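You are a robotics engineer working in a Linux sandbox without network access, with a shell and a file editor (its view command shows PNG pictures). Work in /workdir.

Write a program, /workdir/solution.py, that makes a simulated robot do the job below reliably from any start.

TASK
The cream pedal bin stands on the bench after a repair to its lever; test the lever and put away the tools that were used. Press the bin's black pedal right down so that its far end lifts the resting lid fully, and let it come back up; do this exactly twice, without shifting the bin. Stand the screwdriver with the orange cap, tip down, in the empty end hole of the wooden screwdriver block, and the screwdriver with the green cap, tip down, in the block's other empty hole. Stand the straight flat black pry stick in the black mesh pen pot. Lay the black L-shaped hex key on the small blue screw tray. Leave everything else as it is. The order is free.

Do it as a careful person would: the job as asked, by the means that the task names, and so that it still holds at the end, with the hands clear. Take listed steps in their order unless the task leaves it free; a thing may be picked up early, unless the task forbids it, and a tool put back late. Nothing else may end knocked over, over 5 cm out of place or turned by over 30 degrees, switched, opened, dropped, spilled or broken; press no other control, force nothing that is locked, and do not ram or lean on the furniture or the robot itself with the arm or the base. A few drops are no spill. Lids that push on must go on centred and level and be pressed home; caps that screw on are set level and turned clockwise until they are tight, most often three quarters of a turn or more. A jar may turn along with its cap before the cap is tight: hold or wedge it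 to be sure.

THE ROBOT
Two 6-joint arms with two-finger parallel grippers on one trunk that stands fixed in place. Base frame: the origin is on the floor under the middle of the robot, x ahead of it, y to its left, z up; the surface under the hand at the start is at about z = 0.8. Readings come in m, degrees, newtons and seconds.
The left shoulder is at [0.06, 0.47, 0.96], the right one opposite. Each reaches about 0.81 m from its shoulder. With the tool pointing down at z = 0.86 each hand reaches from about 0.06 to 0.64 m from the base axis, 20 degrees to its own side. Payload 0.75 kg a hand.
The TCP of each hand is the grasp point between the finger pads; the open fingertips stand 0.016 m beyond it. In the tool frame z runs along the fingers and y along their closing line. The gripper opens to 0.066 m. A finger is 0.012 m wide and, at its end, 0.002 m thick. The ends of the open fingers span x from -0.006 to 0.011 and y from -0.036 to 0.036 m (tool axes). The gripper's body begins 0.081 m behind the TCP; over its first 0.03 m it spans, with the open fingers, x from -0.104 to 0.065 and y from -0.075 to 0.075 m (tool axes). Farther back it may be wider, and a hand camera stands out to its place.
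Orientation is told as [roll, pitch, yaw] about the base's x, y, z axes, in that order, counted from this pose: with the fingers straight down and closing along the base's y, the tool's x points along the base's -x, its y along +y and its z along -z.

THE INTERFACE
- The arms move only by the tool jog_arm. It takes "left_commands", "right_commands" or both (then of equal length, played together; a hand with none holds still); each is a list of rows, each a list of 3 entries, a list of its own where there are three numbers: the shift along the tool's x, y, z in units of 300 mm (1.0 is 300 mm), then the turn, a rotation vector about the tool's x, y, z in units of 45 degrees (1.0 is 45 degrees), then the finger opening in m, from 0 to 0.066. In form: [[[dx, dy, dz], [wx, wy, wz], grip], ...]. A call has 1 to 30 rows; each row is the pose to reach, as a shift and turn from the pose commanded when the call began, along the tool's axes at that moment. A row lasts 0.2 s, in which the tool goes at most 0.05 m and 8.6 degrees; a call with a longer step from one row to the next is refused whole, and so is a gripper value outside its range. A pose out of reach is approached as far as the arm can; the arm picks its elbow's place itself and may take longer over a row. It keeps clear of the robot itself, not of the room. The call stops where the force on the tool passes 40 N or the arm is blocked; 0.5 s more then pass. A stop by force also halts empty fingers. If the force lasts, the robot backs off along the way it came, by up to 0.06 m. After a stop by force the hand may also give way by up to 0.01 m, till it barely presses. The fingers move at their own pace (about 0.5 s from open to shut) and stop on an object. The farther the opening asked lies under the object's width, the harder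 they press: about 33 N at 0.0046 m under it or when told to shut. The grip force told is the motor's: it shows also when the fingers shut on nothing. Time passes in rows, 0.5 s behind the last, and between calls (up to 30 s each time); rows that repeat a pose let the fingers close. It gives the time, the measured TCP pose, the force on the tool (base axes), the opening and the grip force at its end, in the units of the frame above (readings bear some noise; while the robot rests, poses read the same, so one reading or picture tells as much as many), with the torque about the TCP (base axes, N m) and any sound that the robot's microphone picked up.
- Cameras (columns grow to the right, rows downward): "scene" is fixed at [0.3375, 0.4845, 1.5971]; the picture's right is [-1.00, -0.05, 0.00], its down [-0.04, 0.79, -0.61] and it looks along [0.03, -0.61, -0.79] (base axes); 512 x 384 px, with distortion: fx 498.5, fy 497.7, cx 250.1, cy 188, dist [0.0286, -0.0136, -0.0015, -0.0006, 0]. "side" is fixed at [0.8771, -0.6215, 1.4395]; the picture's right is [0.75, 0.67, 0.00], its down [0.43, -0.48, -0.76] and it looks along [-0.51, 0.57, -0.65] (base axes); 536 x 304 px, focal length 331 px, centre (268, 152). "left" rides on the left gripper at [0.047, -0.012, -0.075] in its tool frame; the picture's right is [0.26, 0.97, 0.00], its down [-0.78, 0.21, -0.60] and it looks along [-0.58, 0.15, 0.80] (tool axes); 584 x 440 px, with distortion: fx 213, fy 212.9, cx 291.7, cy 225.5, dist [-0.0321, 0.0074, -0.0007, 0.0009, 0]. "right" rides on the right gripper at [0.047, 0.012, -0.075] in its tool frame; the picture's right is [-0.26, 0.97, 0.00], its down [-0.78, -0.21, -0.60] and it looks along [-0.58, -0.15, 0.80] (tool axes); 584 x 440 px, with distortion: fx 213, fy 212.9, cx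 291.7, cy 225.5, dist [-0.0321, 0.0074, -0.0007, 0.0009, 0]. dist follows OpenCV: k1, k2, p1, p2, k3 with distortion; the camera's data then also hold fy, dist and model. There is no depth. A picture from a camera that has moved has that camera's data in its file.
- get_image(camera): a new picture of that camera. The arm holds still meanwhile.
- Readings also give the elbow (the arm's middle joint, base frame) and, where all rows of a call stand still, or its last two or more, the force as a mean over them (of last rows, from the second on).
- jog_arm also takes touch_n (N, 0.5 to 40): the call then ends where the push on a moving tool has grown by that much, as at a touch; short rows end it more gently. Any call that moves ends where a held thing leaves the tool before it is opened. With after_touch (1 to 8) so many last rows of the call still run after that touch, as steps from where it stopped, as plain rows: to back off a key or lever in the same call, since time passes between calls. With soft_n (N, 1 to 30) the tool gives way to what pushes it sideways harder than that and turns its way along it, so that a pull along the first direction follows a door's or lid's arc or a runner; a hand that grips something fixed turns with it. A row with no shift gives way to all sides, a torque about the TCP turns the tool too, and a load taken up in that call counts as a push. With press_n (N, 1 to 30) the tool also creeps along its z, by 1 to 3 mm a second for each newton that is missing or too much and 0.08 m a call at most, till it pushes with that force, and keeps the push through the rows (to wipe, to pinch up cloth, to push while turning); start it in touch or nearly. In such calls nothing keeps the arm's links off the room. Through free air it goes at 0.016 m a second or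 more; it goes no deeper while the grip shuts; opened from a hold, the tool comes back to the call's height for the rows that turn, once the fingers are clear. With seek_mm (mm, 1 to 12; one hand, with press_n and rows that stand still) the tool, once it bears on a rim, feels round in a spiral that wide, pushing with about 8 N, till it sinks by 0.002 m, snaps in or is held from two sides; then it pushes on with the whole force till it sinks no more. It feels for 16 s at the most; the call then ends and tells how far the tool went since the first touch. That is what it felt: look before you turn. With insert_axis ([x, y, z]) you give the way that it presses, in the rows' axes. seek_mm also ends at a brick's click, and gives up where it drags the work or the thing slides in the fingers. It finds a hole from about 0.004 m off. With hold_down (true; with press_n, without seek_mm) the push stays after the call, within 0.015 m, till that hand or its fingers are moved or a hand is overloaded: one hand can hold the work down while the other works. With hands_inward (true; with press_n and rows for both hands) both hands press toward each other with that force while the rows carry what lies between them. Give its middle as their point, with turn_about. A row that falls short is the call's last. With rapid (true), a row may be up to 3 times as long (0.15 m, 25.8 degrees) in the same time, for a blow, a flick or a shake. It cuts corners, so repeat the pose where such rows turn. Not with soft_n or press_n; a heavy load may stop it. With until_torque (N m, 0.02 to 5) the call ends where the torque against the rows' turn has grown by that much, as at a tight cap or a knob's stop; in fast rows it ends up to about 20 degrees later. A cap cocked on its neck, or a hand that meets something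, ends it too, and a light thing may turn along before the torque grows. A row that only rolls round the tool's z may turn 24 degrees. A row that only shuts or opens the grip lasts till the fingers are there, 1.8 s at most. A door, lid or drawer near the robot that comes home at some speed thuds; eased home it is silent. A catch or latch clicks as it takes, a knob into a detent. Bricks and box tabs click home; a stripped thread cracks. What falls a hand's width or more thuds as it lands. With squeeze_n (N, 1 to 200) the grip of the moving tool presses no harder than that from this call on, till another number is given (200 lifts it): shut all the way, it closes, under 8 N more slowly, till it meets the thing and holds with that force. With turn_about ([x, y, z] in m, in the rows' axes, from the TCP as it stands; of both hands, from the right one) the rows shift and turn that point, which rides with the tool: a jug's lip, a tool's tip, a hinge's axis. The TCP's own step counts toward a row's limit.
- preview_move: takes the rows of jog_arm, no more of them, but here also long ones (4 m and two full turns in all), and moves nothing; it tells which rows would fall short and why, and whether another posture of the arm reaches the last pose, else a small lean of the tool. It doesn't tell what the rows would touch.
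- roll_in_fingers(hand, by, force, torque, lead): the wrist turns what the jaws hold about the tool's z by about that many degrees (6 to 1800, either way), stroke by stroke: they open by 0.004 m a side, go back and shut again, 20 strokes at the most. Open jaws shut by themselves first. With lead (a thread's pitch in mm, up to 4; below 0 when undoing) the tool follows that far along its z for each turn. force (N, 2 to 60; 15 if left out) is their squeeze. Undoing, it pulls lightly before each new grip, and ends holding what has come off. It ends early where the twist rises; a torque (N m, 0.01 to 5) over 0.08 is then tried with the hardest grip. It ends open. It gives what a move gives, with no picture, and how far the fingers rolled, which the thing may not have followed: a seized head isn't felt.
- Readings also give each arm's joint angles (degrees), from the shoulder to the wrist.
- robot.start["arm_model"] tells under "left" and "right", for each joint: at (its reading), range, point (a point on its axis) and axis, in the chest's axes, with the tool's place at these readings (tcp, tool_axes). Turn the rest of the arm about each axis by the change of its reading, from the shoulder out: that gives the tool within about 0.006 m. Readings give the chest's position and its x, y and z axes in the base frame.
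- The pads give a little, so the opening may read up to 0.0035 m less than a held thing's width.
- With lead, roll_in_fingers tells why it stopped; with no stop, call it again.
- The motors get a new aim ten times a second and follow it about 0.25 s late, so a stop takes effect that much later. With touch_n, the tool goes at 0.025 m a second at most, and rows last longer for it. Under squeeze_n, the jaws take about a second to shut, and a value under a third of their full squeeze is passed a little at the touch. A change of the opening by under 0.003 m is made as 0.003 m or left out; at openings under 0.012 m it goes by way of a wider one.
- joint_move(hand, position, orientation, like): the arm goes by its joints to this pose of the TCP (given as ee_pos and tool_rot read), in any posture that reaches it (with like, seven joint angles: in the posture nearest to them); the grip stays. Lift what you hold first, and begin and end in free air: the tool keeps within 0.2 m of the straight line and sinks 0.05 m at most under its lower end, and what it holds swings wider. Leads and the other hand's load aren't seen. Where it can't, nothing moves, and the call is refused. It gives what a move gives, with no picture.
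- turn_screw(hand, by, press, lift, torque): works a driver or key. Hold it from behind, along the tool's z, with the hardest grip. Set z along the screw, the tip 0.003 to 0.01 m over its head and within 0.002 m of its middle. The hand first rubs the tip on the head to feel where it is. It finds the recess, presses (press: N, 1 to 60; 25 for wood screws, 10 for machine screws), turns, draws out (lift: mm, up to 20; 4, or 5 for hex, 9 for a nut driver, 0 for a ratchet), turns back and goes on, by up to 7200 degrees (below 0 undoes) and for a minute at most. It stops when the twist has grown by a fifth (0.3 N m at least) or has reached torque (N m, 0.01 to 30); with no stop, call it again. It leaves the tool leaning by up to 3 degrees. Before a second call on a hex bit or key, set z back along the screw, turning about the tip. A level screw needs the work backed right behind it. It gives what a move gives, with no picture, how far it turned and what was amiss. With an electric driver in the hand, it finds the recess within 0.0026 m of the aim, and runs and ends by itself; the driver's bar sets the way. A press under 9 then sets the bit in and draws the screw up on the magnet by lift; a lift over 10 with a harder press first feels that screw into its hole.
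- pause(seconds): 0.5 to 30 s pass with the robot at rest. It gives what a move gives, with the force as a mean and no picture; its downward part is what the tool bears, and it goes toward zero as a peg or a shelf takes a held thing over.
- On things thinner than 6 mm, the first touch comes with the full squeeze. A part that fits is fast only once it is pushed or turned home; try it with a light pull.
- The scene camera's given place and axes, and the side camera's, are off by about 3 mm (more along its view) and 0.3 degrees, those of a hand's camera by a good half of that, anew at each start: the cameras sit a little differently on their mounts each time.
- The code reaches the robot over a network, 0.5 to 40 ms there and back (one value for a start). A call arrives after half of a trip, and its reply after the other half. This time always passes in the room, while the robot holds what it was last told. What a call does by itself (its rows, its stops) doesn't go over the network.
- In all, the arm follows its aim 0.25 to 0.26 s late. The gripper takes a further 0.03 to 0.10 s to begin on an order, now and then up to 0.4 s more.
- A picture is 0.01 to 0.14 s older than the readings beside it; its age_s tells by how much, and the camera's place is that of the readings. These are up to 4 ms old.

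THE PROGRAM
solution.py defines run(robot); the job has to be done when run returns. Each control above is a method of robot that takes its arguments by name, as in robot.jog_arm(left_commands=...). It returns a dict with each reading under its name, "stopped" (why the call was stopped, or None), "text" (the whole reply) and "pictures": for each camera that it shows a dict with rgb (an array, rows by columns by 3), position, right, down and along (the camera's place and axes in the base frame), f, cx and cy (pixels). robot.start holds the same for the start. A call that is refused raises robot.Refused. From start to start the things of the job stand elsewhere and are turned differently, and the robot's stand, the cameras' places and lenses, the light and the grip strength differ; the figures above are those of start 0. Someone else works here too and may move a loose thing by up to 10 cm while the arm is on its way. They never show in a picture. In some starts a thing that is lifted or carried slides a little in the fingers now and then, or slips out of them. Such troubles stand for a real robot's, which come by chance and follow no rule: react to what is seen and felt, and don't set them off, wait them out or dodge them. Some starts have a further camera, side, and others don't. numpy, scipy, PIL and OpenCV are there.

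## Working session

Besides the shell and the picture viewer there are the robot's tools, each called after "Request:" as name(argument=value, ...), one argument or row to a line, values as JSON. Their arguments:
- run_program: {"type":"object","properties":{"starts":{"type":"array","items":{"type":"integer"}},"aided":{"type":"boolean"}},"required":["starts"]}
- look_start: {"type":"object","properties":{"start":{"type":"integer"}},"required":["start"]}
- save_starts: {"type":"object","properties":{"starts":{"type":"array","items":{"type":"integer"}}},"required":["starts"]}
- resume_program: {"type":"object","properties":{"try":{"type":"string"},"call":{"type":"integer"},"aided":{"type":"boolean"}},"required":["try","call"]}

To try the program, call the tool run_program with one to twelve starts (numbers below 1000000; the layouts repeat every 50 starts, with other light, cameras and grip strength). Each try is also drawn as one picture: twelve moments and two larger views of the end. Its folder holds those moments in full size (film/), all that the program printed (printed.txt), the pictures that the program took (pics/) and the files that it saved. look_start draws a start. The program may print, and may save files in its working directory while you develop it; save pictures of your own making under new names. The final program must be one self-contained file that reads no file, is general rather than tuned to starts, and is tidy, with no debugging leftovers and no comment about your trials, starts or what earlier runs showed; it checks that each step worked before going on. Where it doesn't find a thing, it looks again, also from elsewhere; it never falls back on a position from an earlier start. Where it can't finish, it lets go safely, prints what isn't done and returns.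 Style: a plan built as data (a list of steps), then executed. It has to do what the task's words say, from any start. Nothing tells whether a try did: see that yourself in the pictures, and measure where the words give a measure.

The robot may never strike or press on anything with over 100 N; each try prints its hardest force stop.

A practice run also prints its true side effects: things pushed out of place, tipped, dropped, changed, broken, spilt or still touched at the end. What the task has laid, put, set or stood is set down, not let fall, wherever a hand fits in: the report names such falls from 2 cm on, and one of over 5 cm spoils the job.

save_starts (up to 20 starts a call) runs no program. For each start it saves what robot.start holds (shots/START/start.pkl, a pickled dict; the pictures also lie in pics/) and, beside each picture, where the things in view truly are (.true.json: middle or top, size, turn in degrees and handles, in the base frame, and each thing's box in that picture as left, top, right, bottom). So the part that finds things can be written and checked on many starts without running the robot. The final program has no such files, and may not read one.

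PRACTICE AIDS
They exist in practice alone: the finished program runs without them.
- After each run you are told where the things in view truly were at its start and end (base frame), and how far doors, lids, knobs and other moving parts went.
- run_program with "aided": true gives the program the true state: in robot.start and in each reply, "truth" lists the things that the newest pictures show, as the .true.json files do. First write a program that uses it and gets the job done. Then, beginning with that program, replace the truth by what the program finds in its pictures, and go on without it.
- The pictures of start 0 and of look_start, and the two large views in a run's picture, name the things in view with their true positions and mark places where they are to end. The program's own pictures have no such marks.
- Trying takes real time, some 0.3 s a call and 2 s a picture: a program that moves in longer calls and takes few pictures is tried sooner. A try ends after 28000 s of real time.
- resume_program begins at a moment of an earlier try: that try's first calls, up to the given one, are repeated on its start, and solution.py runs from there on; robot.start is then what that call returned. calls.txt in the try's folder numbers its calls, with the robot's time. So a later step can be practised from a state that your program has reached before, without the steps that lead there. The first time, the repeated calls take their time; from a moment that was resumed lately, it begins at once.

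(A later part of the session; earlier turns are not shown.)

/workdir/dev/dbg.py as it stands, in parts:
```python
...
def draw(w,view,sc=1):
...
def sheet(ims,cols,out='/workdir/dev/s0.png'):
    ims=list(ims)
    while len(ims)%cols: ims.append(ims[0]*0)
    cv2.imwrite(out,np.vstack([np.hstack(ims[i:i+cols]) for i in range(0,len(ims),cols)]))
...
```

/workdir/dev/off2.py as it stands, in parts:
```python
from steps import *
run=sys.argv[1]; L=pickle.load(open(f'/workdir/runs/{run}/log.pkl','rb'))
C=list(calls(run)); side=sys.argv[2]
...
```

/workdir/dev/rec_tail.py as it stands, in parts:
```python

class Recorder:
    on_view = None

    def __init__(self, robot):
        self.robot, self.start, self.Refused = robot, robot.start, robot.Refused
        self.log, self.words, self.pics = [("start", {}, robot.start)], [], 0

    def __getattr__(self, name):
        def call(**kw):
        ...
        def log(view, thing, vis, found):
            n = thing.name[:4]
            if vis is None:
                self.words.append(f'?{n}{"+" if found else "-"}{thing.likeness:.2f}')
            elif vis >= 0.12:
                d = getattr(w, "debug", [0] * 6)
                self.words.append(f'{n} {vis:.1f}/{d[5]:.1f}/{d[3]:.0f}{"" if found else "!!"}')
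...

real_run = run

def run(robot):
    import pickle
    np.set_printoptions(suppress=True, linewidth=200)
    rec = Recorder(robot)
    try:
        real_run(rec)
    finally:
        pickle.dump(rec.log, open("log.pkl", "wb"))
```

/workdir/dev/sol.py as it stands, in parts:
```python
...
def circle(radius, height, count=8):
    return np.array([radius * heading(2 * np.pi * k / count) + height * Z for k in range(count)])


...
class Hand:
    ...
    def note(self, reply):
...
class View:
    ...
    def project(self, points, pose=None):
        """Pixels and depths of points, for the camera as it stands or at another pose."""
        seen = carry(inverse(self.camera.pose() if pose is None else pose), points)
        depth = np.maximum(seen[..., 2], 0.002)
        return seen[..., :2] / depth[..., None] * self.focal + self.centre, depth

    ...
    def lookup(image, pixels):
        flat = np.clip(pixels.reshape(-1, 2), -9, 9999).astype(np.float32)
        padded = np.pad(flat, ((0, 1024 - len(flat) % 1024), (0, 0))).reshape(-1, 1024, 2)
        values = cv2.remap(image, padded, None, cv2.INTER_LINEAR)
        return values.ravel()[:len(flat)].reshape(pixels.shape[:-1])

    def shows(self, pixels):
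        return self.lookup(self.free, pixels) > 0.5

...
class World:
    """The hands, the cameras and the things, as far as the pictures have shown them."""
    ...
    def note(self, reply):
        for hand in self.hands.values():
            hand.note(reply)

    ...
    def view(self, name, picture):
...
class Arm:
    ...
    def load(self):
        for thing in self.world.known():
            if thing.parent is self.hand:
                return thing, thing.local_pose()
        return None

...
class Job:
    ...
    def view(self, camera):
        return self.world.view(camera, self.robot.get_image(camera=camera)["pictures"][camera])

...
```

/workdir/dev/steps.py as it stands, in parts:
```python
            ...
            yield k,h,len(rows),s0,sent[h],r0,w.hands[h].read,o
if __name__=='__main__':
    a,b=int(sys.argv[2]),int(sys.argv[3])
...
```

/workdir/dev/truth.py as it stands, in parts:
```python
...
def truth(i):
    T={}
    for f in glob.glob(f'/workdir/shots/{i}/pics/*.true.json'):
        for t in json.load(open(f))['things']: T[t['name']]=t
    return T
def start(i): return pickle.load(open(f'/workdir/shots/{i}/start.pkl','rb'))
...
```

Request:
run_program(
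  starts=[0],
)

```text
start 0: the program ran to its end; ended at 107 s after 102 calls; force stops 0; side effects: none; picture: runs/009_start0/film.png
truly, at the start (base frame, m): star driver middle [0.402, -0.03, 0.807], turned -90.0 degrees; orange driver's hole top [0.61, -0.096, 0.805], turned -90.0 degrees; five point driver middle [0.422, -0.15, 0.807], turned -90.0 degrees; green driver's hole top [0.61, -0.132, 0.805], turned -90.0 degrees; nylon pry stick middle [0.359, 0.04, 0.802], turned 162.0 degrees; pen pot middle [0.329, 0.165, 0.849], turned -157.0 degrees; hex key middle [0.332, -0.23, 0.802], turned 136.0 degrees; screw tray middle [0.455, -0.382, 0.804], turned -163.0 degrees; pedal middle [0.569, 0.079, 0.839], turned to -0.0 degrees (shut 0.0, open 6.0); flat driver middle [0.611, -0.204, 0.872], turned -90.0 degrees; cross driver middle [0.611, -0.168, 0.872], turned -90.0 degrees; battery link middle [0.429, -0.415, 0.804], turned -155.0 degrees; driver block middle [0.61, -0.15, 0.821], turned -90.0 degrees; pedal bin lid middle [0.709, 0.129, 1.163], turned to -0.0 degrees (shut 0.0, open 94.0)
truly, at the end (base frame, m): star driver middle [0.402, -0.03, 0.807], turned -90.0 degrees; orange driver's hole top [0.61, -0.096, 0.805], turned -90.0 degrees; five point driver middle [0.422, -0.15, 0.807], turned -90.0 degrees; green driver's hole top [0.61, -0.132, 0.805], turned -90.0 degrees; nylon pry stick middle [0.359, 0.04, 0.802], turned 162.0 degrees; pen pot middle [0.329, 0.165, 0.849], turned -157.0 degrees; hex key middle [0.332, -0.23, 0.802], turned 136.0 degrees; screw tray middle [0.455, -0.382, 0.804], turned -163.0 degrees; pedal middle [0.569, 0.079, 0.839], turned to -0.0 degrees (shut 0.0, open 6.0); flat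 driver middle [0.611, -0.204, 0.872], turned -90.0 degrees; cross driver middle [0.611, -0.168, 0.872], turned -90.0 degrees; driver block middle [0.61, -0.15, 0.821], turned -90.0 degrees; port board middle [0.782, -0.292, 0.817], turned -90.0 degrees; laptop middle [0.713, -0.45, 0.813], turned -90.0 degrees; laptop lid middle [0.711, -0.45, 0.802], turned to -0.0 degrees (shut 0.0, open 125.0); left-channel speaker middle [0.734, -0.503, 0.825], turned -59.0 degrees
truly, parts that move: pedal turns from 0 (shut) to 6 (open) degrees: -0 at the start, -0 to -0 on the way, -0 at the end; pedal bin lid turns from 0 (shut) to 94 (open) degrees: -0 at the start, -0 to -0 on the way, -0 at the end; laptop lid turns from 0 (shut) to 125 (open) degrees: -0 at the start, -0 to -0 on the way, -0 at the end
 [-0.17  0.34  1.54 -1.25 -0.81  2.19] tip [-0.59 -1.34  0.39]
down lag [-0.19 -0.1  -0.23  0.77  0.13 -0.65] read [-0.19  0.45  1.66 -1.46 -0.93  2.47] tip [-0.29 -1.34  0.89]
down lag [-0.15 -0.13 -0.07  0.66  0.21 -0.48] read [-0.15  0.5   2.07 -1.9  -1.    3.1 ] tip [-0.81 -1.62  0.27]
down lag [-0.15 -0.08 -0.16  0.51  0.21 -0.35] read [-0.15  0.64  2.24 -2.37 -1.14  3.68] tip [-0.18 -1.51  0.81]
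down lag [-0.15 -0.07 -0.27  0.66  0.17 -0.61] read [-0.15  0.74  2.37 -2.55 -1.31  3.87] tip [-0.06 -1.14  1.19]
down lag [-0.15 -0.05 -0.22  0.72  0.13 -0.57] read [-0.15  0.86  2.67 -2.81 -1.49  4.36] tip [-0.29 -0.94  0.49]
down lag [-0.12  0.   -0.26  0.69  0.24 -0.49] read [-0.12  1.    2.88 -3.18 -1.52  4.9 ] tip [-0.26 -0.96  0.29]
down lag [-0.14 -0.   -0.3   0.74  0.23 -0.55] read [-0.14  1.09  3.09 -3.47 -1.65  5.29] tip [-0.16 -1.06  0.49]
down lag [-0.12 -0.04 -0.08  0.45  0.09 -0.31] read [-0.12  1.16  3.54 -4.09 -1.92  5.99] tip [-0.26 -1.04 -0.01]
down lag [-0.14 -0.07 -0.08  0.48  0.08 -0.36] read [-0.14  1.23  3.78 -4.4  -2.07  6.41] tip [-0.26 -1.24  0.19]
joint_move lag [-0.14  1.21  1.05 -0.01 -0.23  0.15] read [-0.14  1.21  1.05 -0.01 -0.23  0.15] tip [ -2.56  -2.29 -20.43]
clock: 96.9
left_ee_pos: [0.2573, 0.4724, 1.1016]
left_tool_rot: [-0.5, -0.6, 0.0]
left_ft_force: [0.0, -1.0, 0.4]
left_moment: [-0.02, 0.03, 0.08]
left_gripper_width: 0.0661
left_grip_force: 0.1
left_joint angles: [-1.2, -30.4, 0.0, 110.3, 0.5, 99.5, -1.1]
left_elbow: [-0.04, 0.4682, 1.249]
right_ee_pos: [0.6273, -0.2888, 1.062]
right_tool_rot: [-19.9, 60.5, 142.2]
right_ft_force: [-8.4, -6.7, -6.6]
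right_moment: [0.09, -0.18, 0.34]
right_gripper_width: 0.0661
right_grip_force: 0.1
right_joint angles: [29.9, 21.2, 0.0, 81.1, -63.1, 44.8, -89.8]
right_elbow: [0.2019, -0.3879, 1.218]
chest position: [0.0001, -0.0001, 0.96]
chest axes: [[1.0, 0.0, 0.0], [0.0, 1.0, 0.0], [0.0, 0.0, 1.0]]
   wait lag [-0.11  1.24  0.74  0.13 -0.03  0.07] read [-0.11  1.24  0.74  0.13 -0.03  0.07] tip [ -2.08  -1.93 -18.88]
   wait lag [-0.1   1.24  0.67  0.17 -0.    0.05] read [-0.1   1.24  0.67  0.17 -0.    0.05] tip [ -1.93  -1.77 -18.47]
approach lag [-0.25  0.25  0.01  0.32  0.02  0.14] read [-0.25  0.25  0.01  0.32  0.02  0.14] tip [ 0.44 -1.68 -3.32]
approach lag [-0.13  0.19  0.24 -0.01  0.2   0.28] read [-0.13  0.19  0.24 -0.01  0.2   0.28] tip [-0.46 -2.2  -3.89]
approach lag [-0.13  0.26 -0.08  0.41  0.38 -0.  ] read [-0.13  0.26 -0.08  0.41  0.38 -0.  ] tip [-0.43 -1.75 -3.28]
```

```bash
cd /workdir/runs; cat $(ls -d 0* | tail -1)/printed.txt | cut -c1-150
```

```text
[[ 0.36 -0.34  0.87  0.63]
 [-0.32 -0.92 -0.23 -0.29]
 [ 0.88 -0.19 -0.44  1.08]
 [ 0.    0.    0.    1.  ]]
arrive lag [ 0.07 -0.05  0.53  0.87  0.28 -0.08] read [ 0.07 -0.05  0.53  0.87  0.28 -0.08] tip [-4.05  0.25 -5.64]
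   wait lag [ 0.02 -0.01  0.39  1.    0.2  -0.3 ] read [ 0.02 -0.01  0.39  1.    0.2  -0.3 ] tip [-3.57  0.38 -5.24]
   wait lag [ 0.01  0.01  0.32  1.02  0.2  -0.31] read [ 0.01  0.01  0.32  1.02  0.2  -0.31] tip [-3.32  0.43 -4.92]
   wait lag [ 0.03  0.04  0.28  0.89  0.22 -0.25] read [ 0.03  0.04  0.28  0.89  0.22 -0.25] tip [-3.    0.43 -4.72]
   wait lag [ 0.02  0.05  0.25  0.89  0.21 -0.22] read [ 0.02  0.05  0.25  0.89  0.21 -0.22] tip [-2.84  0.49 -4.51]
j2 1 lag [-0.02  0.08 -0.02  0.52 -0.18 -0.26] read [-0.02  0.08  0.98  0.52 -0.18 -0.26] tip [-4.13 -0.78 -9.43]
   wait lag [-0.05  0.08  0.01  0.66 -0.2  -0.36] read [-0.05  0.08  1.01  0.66 -0.2  -0.36] tip [-4.4  -0.84 -9.95]
   wait lag [-0.02  0.08  0.12  0.56 -0.22 -0.22] read [-0.02  0.08  1.12  0.56 -0.22 -0.22] tip [ -4.6   -0.74 -10.45]
j2 2 lag [-0.02  0.17 -0.39  0.69 -0.06 -0.3 ] read [-0.02  0.17  1.61  0.69 -0.06 -0.3 ] tip [ -6.9   -2.27 -15.56]
   wait lag [-0.05  0.15 -0.15  0.58 -0.14 -0.24] read [-0.05  0.15  1.85  0.58 -0.14 -0.24] tip [ -7.36  -2.85 -16.8 ]
   wait lag [-0.05  0.14 -0.08  0.54 -0.16 -0.22] read [-0.05  0.14  1.92  0.54 -0.16 -0.22] tip [ -7.51  -3.02 -17.22]
j2 2.3 lag [-0.04  0.16 -0.3   0.47 -0.09 -0.15] read [-0.04  0.16  2.    0.47 -0.09 -0.15] tip [ -7.79  -3.46 -17.95]
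   wait lag [-0.02  0.2  -0.25  0.41 -0.09 -0.09] read [-0.02  0.2   2.05  0.41 -0.09 -0.09] tip [ -7.95  -3.32 -18.56]
   wait lag [-0.02  0.2  -0.18  0.38 -0.11 -0.07] read [-0.02  0.2   2.12  0.38 -0.11 -0.07] tip [ -8.1   -3.48 -18.98]
j2 2.6 lag [-0.03  0.23  0.01  0.27 -0.11  0.21] read [-0.03  0.23  2.61  0.27 -0.11  0.21] tip [ -9.62  -4.49 -22.77]
   wait lag [-0.03  0.27  0.03  0.38 -0.02  0.16] read [-0.03  0.27  2.63  0.38 -0.02  0.16] tip [-10.04  -4.74 -23.6 ]
   wait lag [-0.03  0.27  0.1   0.34 -0.04  0.18] read [-0.03  0.27  2.7   0.34 -0.04  0.18] tip [-10.19  -4.9  -24.01]
j2 1 lag [-0.03  0.26  0.84  0.33  0.01  0.02] read [-0.03  0.26  1.84  0.33  0.01  0.02] tip [ -7.04  -3.45 -17.42]
   wait lag [-0.03  0.24  0.73  0.39  0.05 -0.  ] read [-0.03  0.24  1.73  0.39  0.05 -0.  ] tip [ -6.83  -3.23 -16.59]
   wait lag [-0.03  0.2   0.79  0.23 -0.07  0.09] read [-0.03  0.2   1.79  0.23 -0.07  0.09] tip [ -6.58  -3.15 -16.27]
j2 0 lag [-0.02  0.19  0.76  0.64  0.03 -0.2 ] read [-0.02  0.19  0.76  0.64  0.03 -0.2 ] tip [-3.8  -0.71 -9.3 ]
   wait lag [-0.02  0.21  0.69  0.64  0.03 -0.14] read [-0.02  0.21  0.69  0.64  0.03 -0.14] tip [-3.49 -0.49 -8.87]
   wait lag [-0.06  0.19  0.71  0.65 -0.11 -0.17] read [-0.06  0.19  0.71  0.65 -0.11 -0.17] tip [-3.26 -0.41 -8.76]
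j2 0.3 lag [-0.05  0.23  0.31  0.62 -0.02 -0.04] read [-0.05  0.23  0.61  0.62 -0.02 -0.04] tip [-2.92 -0.42 -8.42]
   wait lag [-0.04  0.28  0.25  0.57  0.07  0.08] read [-0.04  0.28  0.55  0.57  0.07  0.08] tip [-2.75 -0.48 -8.41]
   wait lag [-0.07  0.25  0.36  0.54 -0.07  0.09] read [-0.07  0.25  0.66  0.54 -0.07  0.09] tip [-2.77 -0.46 -8.71]
j3 1 lag [-0.02  0.25  0.65 -0.05  0.02  0.16] read [-0.02  0.25  0.65  0.95  0.02  0.16] tip [-3.67  0.61 -9.56]
   wait lag [-0.02  0.28  0.61 -0.04  0.03  0.15] read [-0.02  0.28  0.61  0.96  0.03  0.15] tip [-3.57  0.71 -9.56]
   wait lag [-0.04  0.25  0.65 -0.04 -0.1   0.14] read [-0.04  0.25  0.65  0.96 -0.1   0.14] tip [-3.44  0.89 -9.44]
j3 2 lag [-0.04  0.24  0.61  0.49 -0.07 -0.13] read [-0.04  0.24  0.61  2.49 -0.07 -0.13] tip [ -6.05   3.8  -12.21]
   wait lag [-0.03  0.24  0.62  0.45 -0.09 -0.04] read [-0.03  0.24  0.62  2.45 -0.09 -0.04] tip [ -5.99   3.96 -12.19]
   wait lag [-0.04  0.26  0.59  0.46 -0.09 -0.06] read [-0.04  0.26  0.59  2.46 -0.09 -0.06] tip [ -5.89   3.96 -12.19]
j3 2.3 lag [-0.04  0.26  0.59  0.16 -0.09 -0.06] read [-0.04  0.26  0.59  2.46 -0.09 -0.06] tip [ -5.89   3.96 -12.19]
   wait lag [-0.05  0.28  0.58  0.15 -0.1  -0.05] read [-0.05  0.28  0.58  2.45 -0.1  -0.05] tip [ -5.79   3.96 -12.29]
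   wait lag [-0.05  0.29  0.59  0.14 -0.1  -0.03] read [-0.05  0.29  0.59  2.44 -0.1  -0.03] tip [ -5.79   3.96 -12.39]
j3 2.6 lag [-0.09  0.31  0.53  0.44 -0.16 -0.16] read [-0.09  0.31  0.53  3.04 -0.16 -0.16] tip [ -6.41   5.07 -13.31]
   wait lag [-0.07  0.37  0.44  0.43 -0.04 -0.11] read [-0.07  0.37  0.44  3.03 -0.04 -0.11] tip [ -6.28   5.05 -13.31]
   wait lag [-0.07  0.37  0.44  0.43 -0.04 -0.11] read [-0.07  0.37  0.44  3.03 -0.04 -0.11] tip [ -6.28   5.05 -13.31]
j3 1 lag [-0.1   0.34  0.53  0.33 -0.16  0.04] read [-0.1   0.34  0.53  1.33 -0.16  0.04] tip [ -3.39   1.52 -10.21]
   wait lag [-0.08  0.37  0.55  0.19 -0.15  0.1 ] read [-0.08  0.37  0.55  1.19 -0.15  0.1 ] tip [ -3.23   1.36 -10.32]
   wait lag [-0.04  0.41  0.48  0.19 -0.01  0.1 ] read [-0.04  0.41  0.48  1.19 -0.01  0.1 ] tip [ -3.36   1.38 -10.44]
j3 0 lag [-0.06  0.34  0.59  0.73 -0.14 -0.12] read [-0.06  0.34  0.59  0.73 -0.14 -0.12] tip [-2.83  0.15 -9.54]
   wait lag [-0.04  0.4   0.45  0.8   0.02 -0.21] read [-0.04  0.4   0.45  0.8   0.02 -0.21] tip [-2.76  0.07 -9.36]
   wait lag [-0.02  0.4   0.51  0.61  0.01 -0.07] read [-0.02  0.4   0.51  0.61  0.01 -0.07] tip [-2.63 -0.03 -9.36]
j3 0.3 lag [-0.05  0.34  0.58  0.15 -0.1   0.31] read [-0.05  0.34  0.58  0.45 -0.1   0.31] tip [-2.21  0.11 -8.76]
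   wait lag [-0.06  0.36  0.55  0.16 -0.1   0.29] read [-0.06  0.36  0.55  0.46 -0.1   0.29] tip [-2.11  0.11 -8.76]
   wait lag [-0.06  0.36  0.57  0.14 -0.11  0.32] read [-0.06  0.36  0.57  0.44 -0.11  0.32] tip [-2.11  0.11 -8.86]
j4 1 lag [-0.03  0.45  0.43  0.47 -0.57  0.28] read [-0.03  0.45  0.43  0.47  0.43  0.28] tip [-2.56 -1.49 -9.34]
   wait lag [-0.07  0.4   0.52  0.48 -0.7   0.23] read [-0.07  0.4   0.52  0.48  0.3   0.23] tip [-2.58 -1.56 -9.34]
   wait lag [-0.08  0.39  0.53  0.48 -0.72  0.23] read [-0.08  0.39  0.53  0.48  0.28  0.23] tip [-2.58 -1.66 -9.34]
j4 2 lag [-0.05  0.39  0.53  0.19 -0.44  0.16] read [-0.05  0.39  0.53  0.19  1.56  0.16] tip [-4.2  -7.17 -9.78]
   wait lag [-0.03  0.43  0.54  0.01 -0.34  0.28] read [-0.03  0.43  0.54  0.01  1.66  0.28] tip [-4.11 -7.55 -9.9 ]
   wait lag [-0.05  0.37  0.65 -0.   -0.47  0.27] read [-0.05  0.37  0.65 -0.    1.53  0.27] tip [ -4.23  -7.53 -10.  ]
j4 2.3 lag [-0.05  0.43  0.55  0.25 -0.37  0.23] read [-0.05  0.43  0.55  0.25  1.93  0.23] tip [ -4.9   -8.42 -10.63]
   wait lag [-0.05  0.43  0.5   0.42 -0.25  0.11] read [-0.05  0.43  0.5   0.42  2.05  0.11] tip [ -5.26  -8.6  -10.75]
   wait lag [-0.05  0.42  0.5   0.4  -0.26  0.17] read [-0.05  0.42  0.5   0.4   2.04  0.17] tip [ -5.2   -8.54 -10.64]
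j4 2.6 lag [-0.05  0.42  0.49  0.41 -0.56  0.15] read [-0.05  0.42  0.49  0.41  2.04  0.15] tip [ -5.2   -8.54 -10.54]
   wait lag [-0.04  0.46  0.44  0.41 -0.44  0.16] read [-0.04  0.46  0.44  0.41  2.16  0.16] tip [ -5.23  -8.72 -10.75]
   wait lag [-0.07  0.41  0.54  0.4  -0.58  0.13] read [-0.07  0.41  0.54  0.4   2.02  0.13] tip [ -5.26  -8.8  -10.85]
j4 1 lag [-0.04  0.37  0.63  0.35  0.59 -0.05] read [-0.04  0.37  0.63  0.35  1.59 -0.05] tip [ -5.04  -7.29 -10.65]
   wait lag [-0.03  0.4   0.52  0.39  0.63 -0.08] read [-0.03  0.4   0.52  0.39  1.63 -0.08] tip [ -4.79  -7.04 -10.23]
   wait lag [-0.01  0.46  0.37  0.43  0.66 -0.11] read [-0.01  0.46  0.37  0.43  1.66 -0.11] tip [-4.43 -6.68 -9.92]
j4 0 lag [-0.06  0.41  0.51  0.11  0.01  0.34] read [-0.06  0.41  0.51  0.11  0.01  0.34] tip [-1.48 -0.99 -8.4 ]
   wait lag [-0.05  0.43  0.49  0.13  0.04  0.28] read [-0.05  0.43  0.49  0.13  0.04  0.28] tip [-1.53 -0.95 -8.52]
   wait lag [-0.04  0.45  0.49  0.12  0.04  0.3 ] read [-0.04  0.45  0.49  0.12  0.04  0.3 ] tip [-1.53 -0.85 -8.62]
j4 0.3 lag [-0.05  0.46  0.48  0.12 -0.37  0.3 ] read [-0.05  0.46  0.48  0.12 -0.07  0.3 ] tip [-1.3  -0.47 -8.6 ]
   wait lag [-0.05  0.46  0.49  0.1  -0.38  0.33] read [-0.05  0.46  0.49  0.1  -0.08  0.33] tip [-1.3  -0.47 -8.7 ]
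   wait lag [-0.07  0.41  0.61  0.07 -0.51  0.33] read [-0.07  0.41  0.61  0.07 -0.21  0.33] tip [-1.43 -0.45 -8.9 ]
down [ 0.    0.38  1.36 -1.58 -0.77  2.22]
approach lag [-0.19 -0.31  0.16  0.48  0.03 -0.15] read [-0.19 -0.31  0.16  0.48  0.03 -0.15] tip [-0.97 -1.62  0.96]
approach lag [-0.19 -0.06  0.01  0.29 -0.   -0.04] read [-0.19 -0.06  0.01  0.29 -0.   -0.04] tip [ 0.1  -1.38 -0.06]
approach lag [-0.16  0.03 -0.24  0.44  0.14 -0.02] read [-0.16  0.03 -0.24  0.44  0.14 -0.02] tip [ 0.47 -0.83  0.49]
approach lag [-0.17 -0.1  -0.11  0.5   0.27 -0.16] read [-0.17 -0.1  -0.11  0.5   0.27 -0.16] tip [-0.37 -1.72  0.64]
down lag [-0.19 -0.14 -0.09  0.67  0.11 -0.52] read [-0.19 -0.07  0.19  0.36 -0.04 -0.08] tip [-0.59 -1.54  0.59]
down lag [-0.17 -0.1  -0.18  0.7   0.25 -0.55] read [-0.17  0.05  0.38  0.07 -0.06  0.33] tip [-0.61 -1.62  0.57]
down lag [-0.2  -0.13 -0.15  0.74  0.13 -0.65] read [-0.2   0.09  0.68 -0.2  -0.34  0.68] tip [-0.54 -1.59  0.67]
down lag [-0.15 -0.05 -0.2   0.69  0.25 -0.53] read [-0.15  0.24  0.89 -0.57 -0.37  1.24] tip [-0.51 -1.42  0.37]
down lag [-0.17 -0.05 -0.19  0.69  0.13 -0.53] read [-0.17  0.33  1.17 -0.9  -0.64  1.69] tip [-0.29 -1.14  0.39]
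down lag [-0.17 -0.12 -0.08  0.65  0.1  -0.49] read [-0.17  0.34  1.54 -1.25 -0.81  2.19] tip [-0.59 -1.34  0.39]
down lag [-0.19 -0.1  -0.23  0.77  0.13 -0.65] read [-0.19  0.45  1.66 -1.46 -0.93  2.47] tip [-0.29 -1.34  0.89]
down lag [-0.15 -0.13 -0.07  0.66  0.21 -0.48] read [-0.15  0.5   2.07 -1.9  -1.    3.1 ] tip [-0.81 -1.62  0.27]
down lag [-0.15 -0.08 -0.16  0.51  0.21 -0.35] read [-0.15  0.64  2.24 -2.37 -1.14  3.68] tip [-0.18 -1.51  0.81]
down lag [-0.15 -0.07 -0.27  0.66  0.17 -0.61] read [-0.15  0.74  2.37 -2.55 -1.31  3.87] tip [-0.06 -1.14  1.19]
down lag [-0.15 -0.05 -0.22  0.72  0.13 -0.57] read [-0.15  0.86  2.67 -2.81 -1.49  4.36] tip [-0.29 -0.94  0.49]
down lag [-0.12  0.   -0.26  0.69  0.24 -0.49] read [-0.12  1.    2.88 -3.18 -1.52  4.9 ] tip [-0.26 -0.96  0.29]
down lag [-0.14 -0.   -0.3   0.74  0.23 -0.55] read [-0.14  1.09  3.09 -3.47 -1.65  5.29] tip [-0.16 -1.06  0.49]
down lag [-0.12 -0.04 -0.08  0.45  0.09 -0.31] read [-0.12  1.16  3.54 -4.09 -1.92  5.99] tip [-0.26 -1.04 -0.01]
down lag [-0.14 -0.07 -0.08  0.48  0.08 -0.36] read [-0.14  1.23  3.78 -4.4  -2.07  6.41] tip [-0.26 -1.24  0.19]
joint_move lag [-0.14  1.21  1.05 -0.01 -0.23  0.15] read [-0.14  1.21  1.05 -0.01 -0.23  0.15] tip [ -2.56  -2.29 -20.43]
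clock: 96.9
left_ee_pos: [0.2573, 0.4724, 1.1016]
left_tool_rot: [-0.5, -0.6, 0.0]
left_ft_force: [0.0, -1.0, 0.4]
left_moment: [-0.02, 0.03, 0.08]
left_gripper_width: 0.0661
left_grip_force: 0.1
left_joint angles: [-1.2, -30.4, 0.0, 110.3, 0.5, 99.5, -1.1]
left_elbow: [-0.04, 0.4682, 1.249]
right_ee_pos: [0.6273, -0.2888, 1.062]
right_tool_rot: [-19.9, 60.5, 142.2]
right_ft_force: [-8.4, -6.7, -6.6]
right_moment: [0.09, -0.18, 0.34]
right_gripper_width: 0.0661
right_grip_force: 0.1
right_joint angles: [29.9, 21.2, 0.0, 81.1, -63.1, 44.8, -89.8]
right_elbow: [0.2019, -0.3879, 1.218]
chest position: [0.0001, -0.0001, 0.96]
chest axes: [[1.0, 0.0, 0.0], [0.0, 1.0, 0.0], [0.0, 0.0, 1.0]]
   wait lag [-0.11  1.24  0.74  0.13 -0.03  0.07] read [-0.11  1.24  0.74  0.13 -0.03  0.07] tip [ -2.08  -1.93 -18.88]
   wait lag [-0.1   1.24  0.67  0.17 -0.    0.05] read [-0.1   1.24  0.67  0.17 -0.    0.05] tip [ -1.93  -1.77 -18.47]
approach lag [-0.25  0.25  0.01  0.32  0.02  0.14] read [-0.25  0.25  0.01  0.32  0.02  0.14] tip [ 0.44 -1.68 -3.32]
approach lag [-0.13  0.19  0.24 -0.01  0.2   0.28] read [-0.13  0.19  0.24 -0.01  0.2   0.28] tip [-0.46 -2.2  -3.89]
approach lag [-0.13  0.26 -0.08  0.41  0.38 -0.  ] read [-0.13  0.26 -0.08  0.41  0.38 -0.  ] tip [-0.43 -1.75 -3.28]
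```

```bash
cd /workdir/dev; cat > replay.py <<'E'
from dbg import *; import io,contextlib
class Replay:
    class Refused(Exception): pass
    def __init__(s,L): s.L=L; s.k=0; s.start=L[0][2]
    def __getattr__(s,name):
        def call(**kw):
            s.k+=1
            if s.k>=len(s.L) or s.k>s.last: raise KeyboardInterrupt
            n,kw0,o=s.L[s.k]
            if n!=name: print('DIVERGED',s.k,n,name); raise KeyboardInterrupt
            return o
        return call
def replay(run,want,sc=1,last=None):
    ns={}; exec(open(f'/workdir/runs/{run}/code.py').read(),ns)
    L=pickle.load(open(f'/workdir/runs/{run}/log.pkl','rb')); r=Replay(L); r.last=last or max(want); rec=ns['Recorder'](r); ims={}
    def on(w,v,k):
        if k in want: ims[k]=draw(w,v,sc); cv2.putText(ims[k],str(k),(5,20),0,0.7,(0,0,255),2)
    rec.on_view=on
    try:
        with contextlib.redirect_stdout(io.StringIO()): ns['real_run'](rec)
    except KeyboardInterrupt: pass
    return [ims[k] for k in want if k in ims],rec
if __name__=='__main__':
    want=[int(a) for a in sys.argv[2:]]; sc=int(os.environ.get('SC',1)); ims,_=replay(sys.argv[1],want,sc); sheet(ims,min(len(ims),3 if sc==1 else 2))
E
cat sol.py rec_tail.py > ../runs/008_start0/code.py; sed -i 's|    rec = Recorder(robot)|    rec = Recorder(robot)\n    open("code.py", "w").write(open("solution.py").read())|' rec_tail.py; ls ../runs/008_start0; OMP_NUM_THREADS=1 python replay.py 008_start0 143 146 150 160 119 277 305 309 311
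```

```text
calls.txt
code.py
film
film.png
log.pkl
pics
printed.txt
solution.py
```

View /workdir/dev/s0.png

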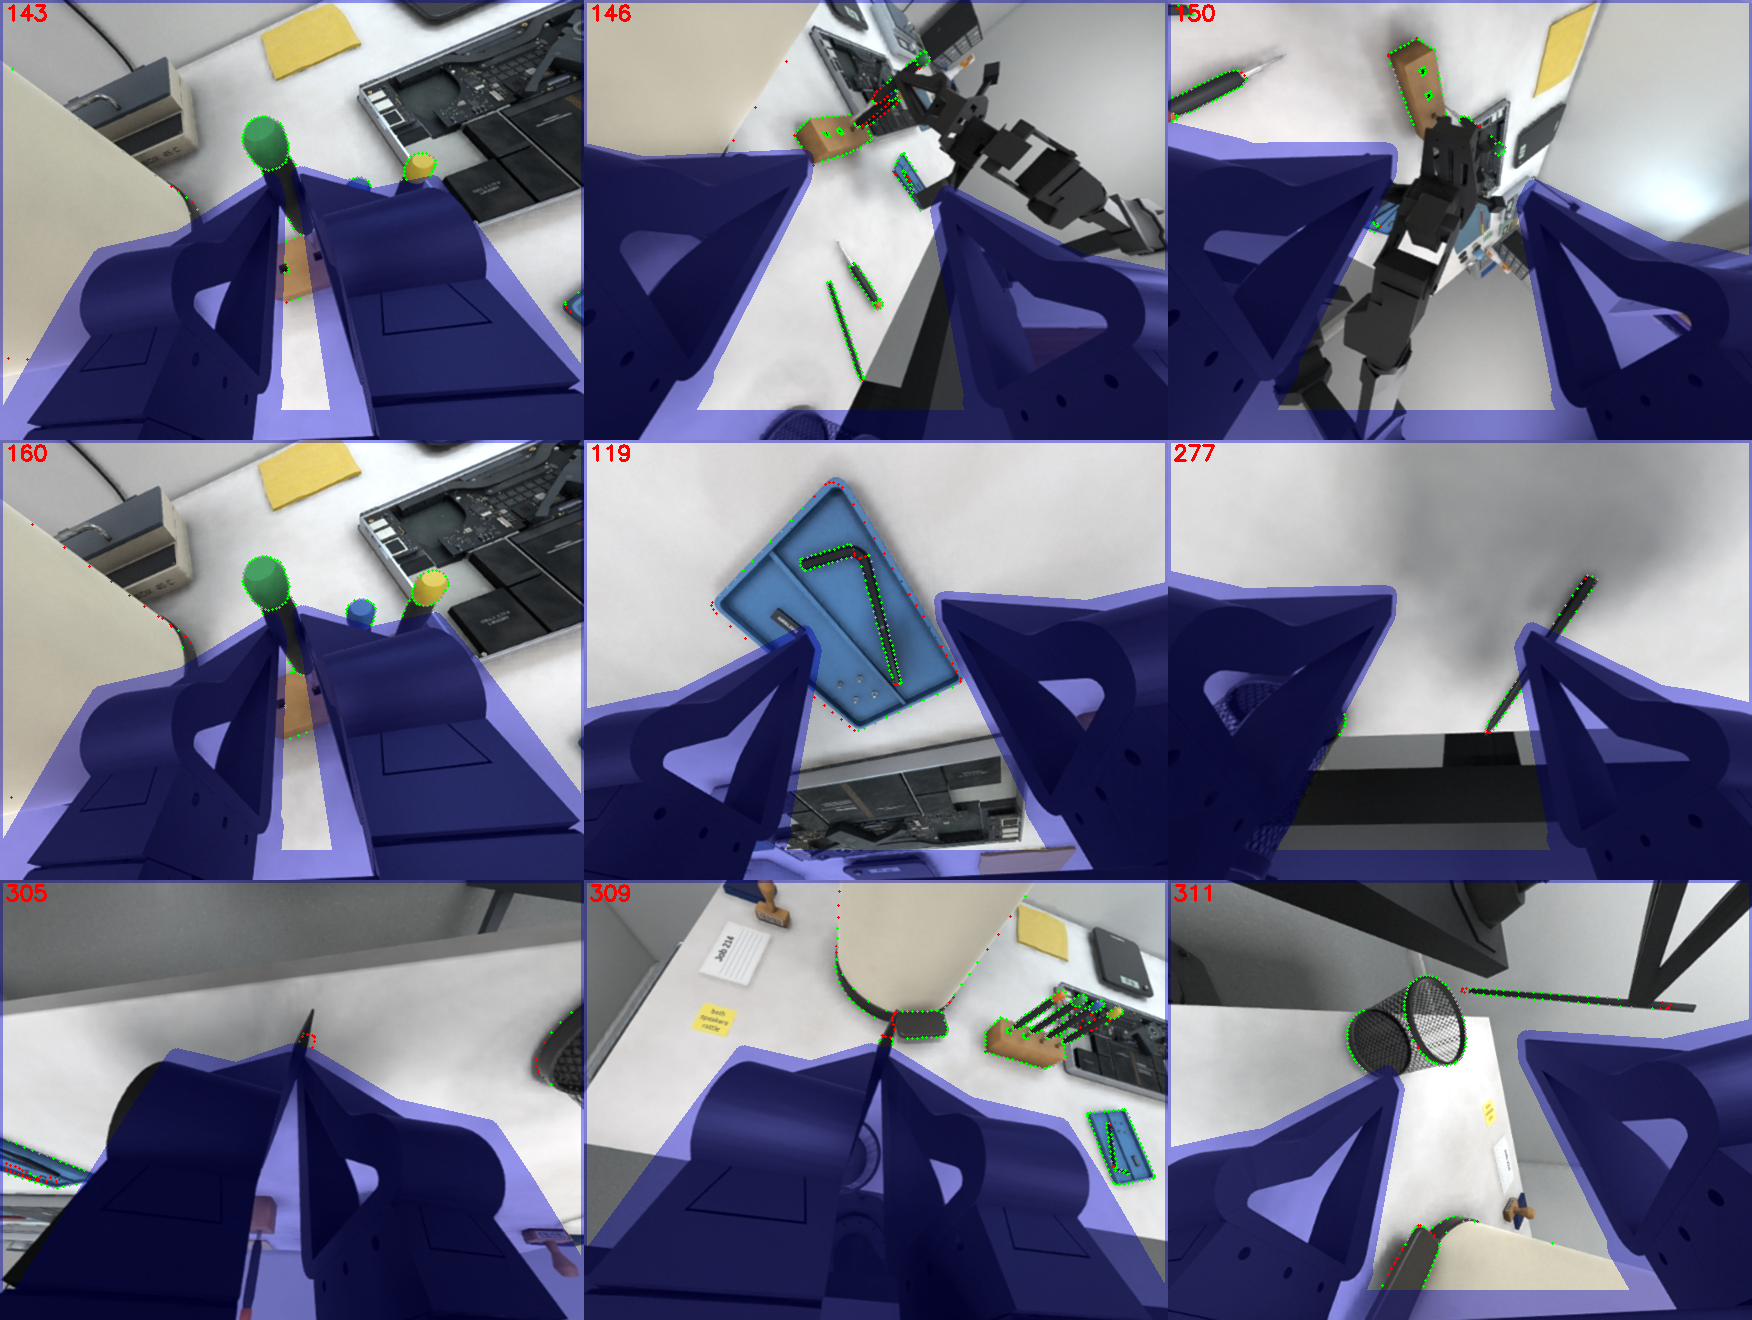

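```bash
cd /workdir/dev; python - <<'E'
from dbg import *
for i in IDS:
    T=truth(i); s=start(i)
    if 'driver block' in T: b=np.array(T['driver block']['centre'][:2])+[.099,.279]
    elif 'pedal bin lid' in T: b=np.array(T['pedal bin lid']['centre'][:2])
    elif 'pedal' in T: b=np.array(T['pedal']['centre'][:2])+[.14,.05]
    else: print(i,'?'); continue
    pts=np.vstack([circle(r,1.14,24)+[*b,0] for r in(.04,.07,.1)]); out=[]
    for c in('scene','side'):
        if c in s['pictures']:
            w=World(); w.note(s); v=w.view(c,s['pictures'][c]); u=v.project(pts)[0]; ok=v.shows(u); out.append('%s %d %.2f'%(c,ok.sum(),np.median(v.lookup(v.tints['black'],u[ok])) if ok.any() else 9))
    print(i,b*100,out,end=' ;\n' if i%2 else ' ; ')
E
OMP_NUM_THREADS=1 python replay.py 008_start0 275 281 284 286 194 332
```

```text
0 [70.9 12.9] ['scene 11 -0.33', 'side 72 -0.12'] ; 1 [70.9 17.9] ['scene 0 9.00', 'side 72 -0.24'] ;
2 [60.9 12.9] ['scene 72 -0.28', 'side 72 -0.34'] ; 3 [65.9 22.9] ['scene 17 -0.30', 'side 72 -0.11'] ;
4 [60.9 18. ] ['scene 33 -0.17', 'side 39 -0.34'] ; 5 [65.9 17.9] ['scene 72 -0.30', 'side 63 -0.23'] ;
6 [65.9 17.9] ['scene 72 -0.43', 'side 32 -0.30'] ; 7 [60.9 12.9] ['scene 72 -0.14', 'side 72 -0.28'] ;
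8 [65.9 12.9] ['scene 25 -0.42', 'side 72 -0.43'] ; 9 [70.9 17.9] ['scene 28 -0.29', 'side 72 -0.21'] ;
10 [65.9 22.9] ['scene 26 -0.41', 'side 72 -0.26'] ; 11 [65.9 17.9] ['scene 33 -0.41', 'side 72 -0.15'] ;
12 [65.9 12.9] ['scene 72 -0.37', 'side 39 -0.25'] ; 13 [65.9 12.9] ['scene 72 -0.32', 'side 50 -0.25'] ;
14 [65.9 17.9] ['scene 72 -0.39', 'side 72 -0.32'] ; 15 [70.9 32.9] ['scene 4 -0.35', 'side 72 -0.12'] ;
16 [60.9 12.9] ['scene 72 -0.43', 'side 4 0.35'] ; 17 [65.9 17.9] ['scene 67 -0.26', 'side 72 -0.28'] ;
18 [65.9 27.9] ['scene 72 -0.27', 'side 72 -0.46'] ; 19 [70.9 17.9] ['scene 28 -0.22', 'side 72 -0.21'] ;
20 [65.9 17.9] ['scene 22 -0.39', 'side 72 -0.21'] ; 21 [60.9 13. ] ['scene 72 -0.21', 'side 72 -0.22'] ;
22 [65.9 12.9] ['scene 12 -0.36', 'side 58 -0.23'] ; 23 [60.9 22.9] ['scene 72 -0.25', 'side 72 -0.36'] ;
24 [65.9 17.9] ['scene 72 -0.19', 'side 72 -0.32'] ; 25 [65.9 27.9] ['scene 8 -0.44', 'side 72 -0.20'] ;
26 [65.9 17.9] ['scene 10 -0.49', 'side 58 -0.21'] ; 27 [65.9 17.9] ['scene 41 -0.31', 'side 72 -0.23'] ;
28 [70.9 17.9] ['scene 51 -0.19', 'side 72 -0.25'] ; 29 [65.9 27.9] ['scene 67 -0.35', 'side 72 -0.30'] ;
30 [65.9 17.9] ['scene 71 -0.25', 'side 72 -0.11'] ; 31 [65.9 17.9] ['scene 14 -0.38', 'side 0 9.00'] ;
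32 [65.9 17.9] ['scene 20 -0.23', 'side 72 -0.35'] ; 33 [65.9 12.9] ['scene 36 -0.31', 'side 72 -0.25'] ;
34 [65.9 17.9] ['scene 72 -0.25', 'side 72 -0.27'] ; 35 [65.9 12.9] ['scene 51 -0.21', 'side 72 -0.19'] ;
36 [65.9 27.9] ['scene 28 -0.24', 'side 64 -0.31'] ; 37 [65.9 17.9] ['scene 5 -0.43', 'side 72 -0.20'] ;
38 [65.9 17.9] ['scene 20 -0.42', 'side 72 -0.32'] ; 39 [65.9 22.9] ['scene 72 -0.17', 'side 12 -0.43'] ;
40 [60.9 22.9] ['scene 72 -0.42', 'side 72 -0.26'] ; 41 [60.9 22.9] ['scene 46 -0.30', 'side 64 -0.39'] ;
42 [70.9 12.9] ['scene 53 -0.25', 'side 48 -0.23'] ; 43 [65.9 27.9] ['scene 4 -0.40', 'side 72 -0.16'] ;
44 [65.9 17.9] ['scene 38 -0.33', 'side 72 -0.33'] ; 45 [65.9 27.9] ['scene 12 -0.38', 'side 72 -0.16'] ;
46 [65.9 27.9] ['scene 56 -0.11', 'side 72 -0.19'] ; 47 [65.9 17.9] ['scene 26 -0.32', 'side 35 -0.27'] ;
48 [65.9 22.9] ['scene 28 -0.36', 'side 72 -0.25'] ; 49 [65.9 12.9] ['scene 6 -0.42', 'side 72 -0.26'] ;
50 [70.9 13. ] ['scene 67 -0.22', 'side 72 -0.15'] ; 51 [70.9 17.9] ['scene 22 -0.25', 'side 69 -0.20'] ;
52 [60.9 12.9] ['scene 72 -0.28', 'side 72 -0.28'] ; 53 [65.9 22.9] ['scene 12 -0.35', 'side 72 -0.03'] ;
54 [60.9 18. ] ['scene 72 -0.33', 'side 66 -0.20'] ; 100 [70.9 12.9] ['scene 66 -0.22', 'side 72 -0.27'] ; 1002 [60.9 12.9] ['scene 72 -0.27', 'side 72 -0.39'] ; 77777 [65.9 17.9] ['scene 36 -0.32', 'side 60 -0.12'] ;
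```

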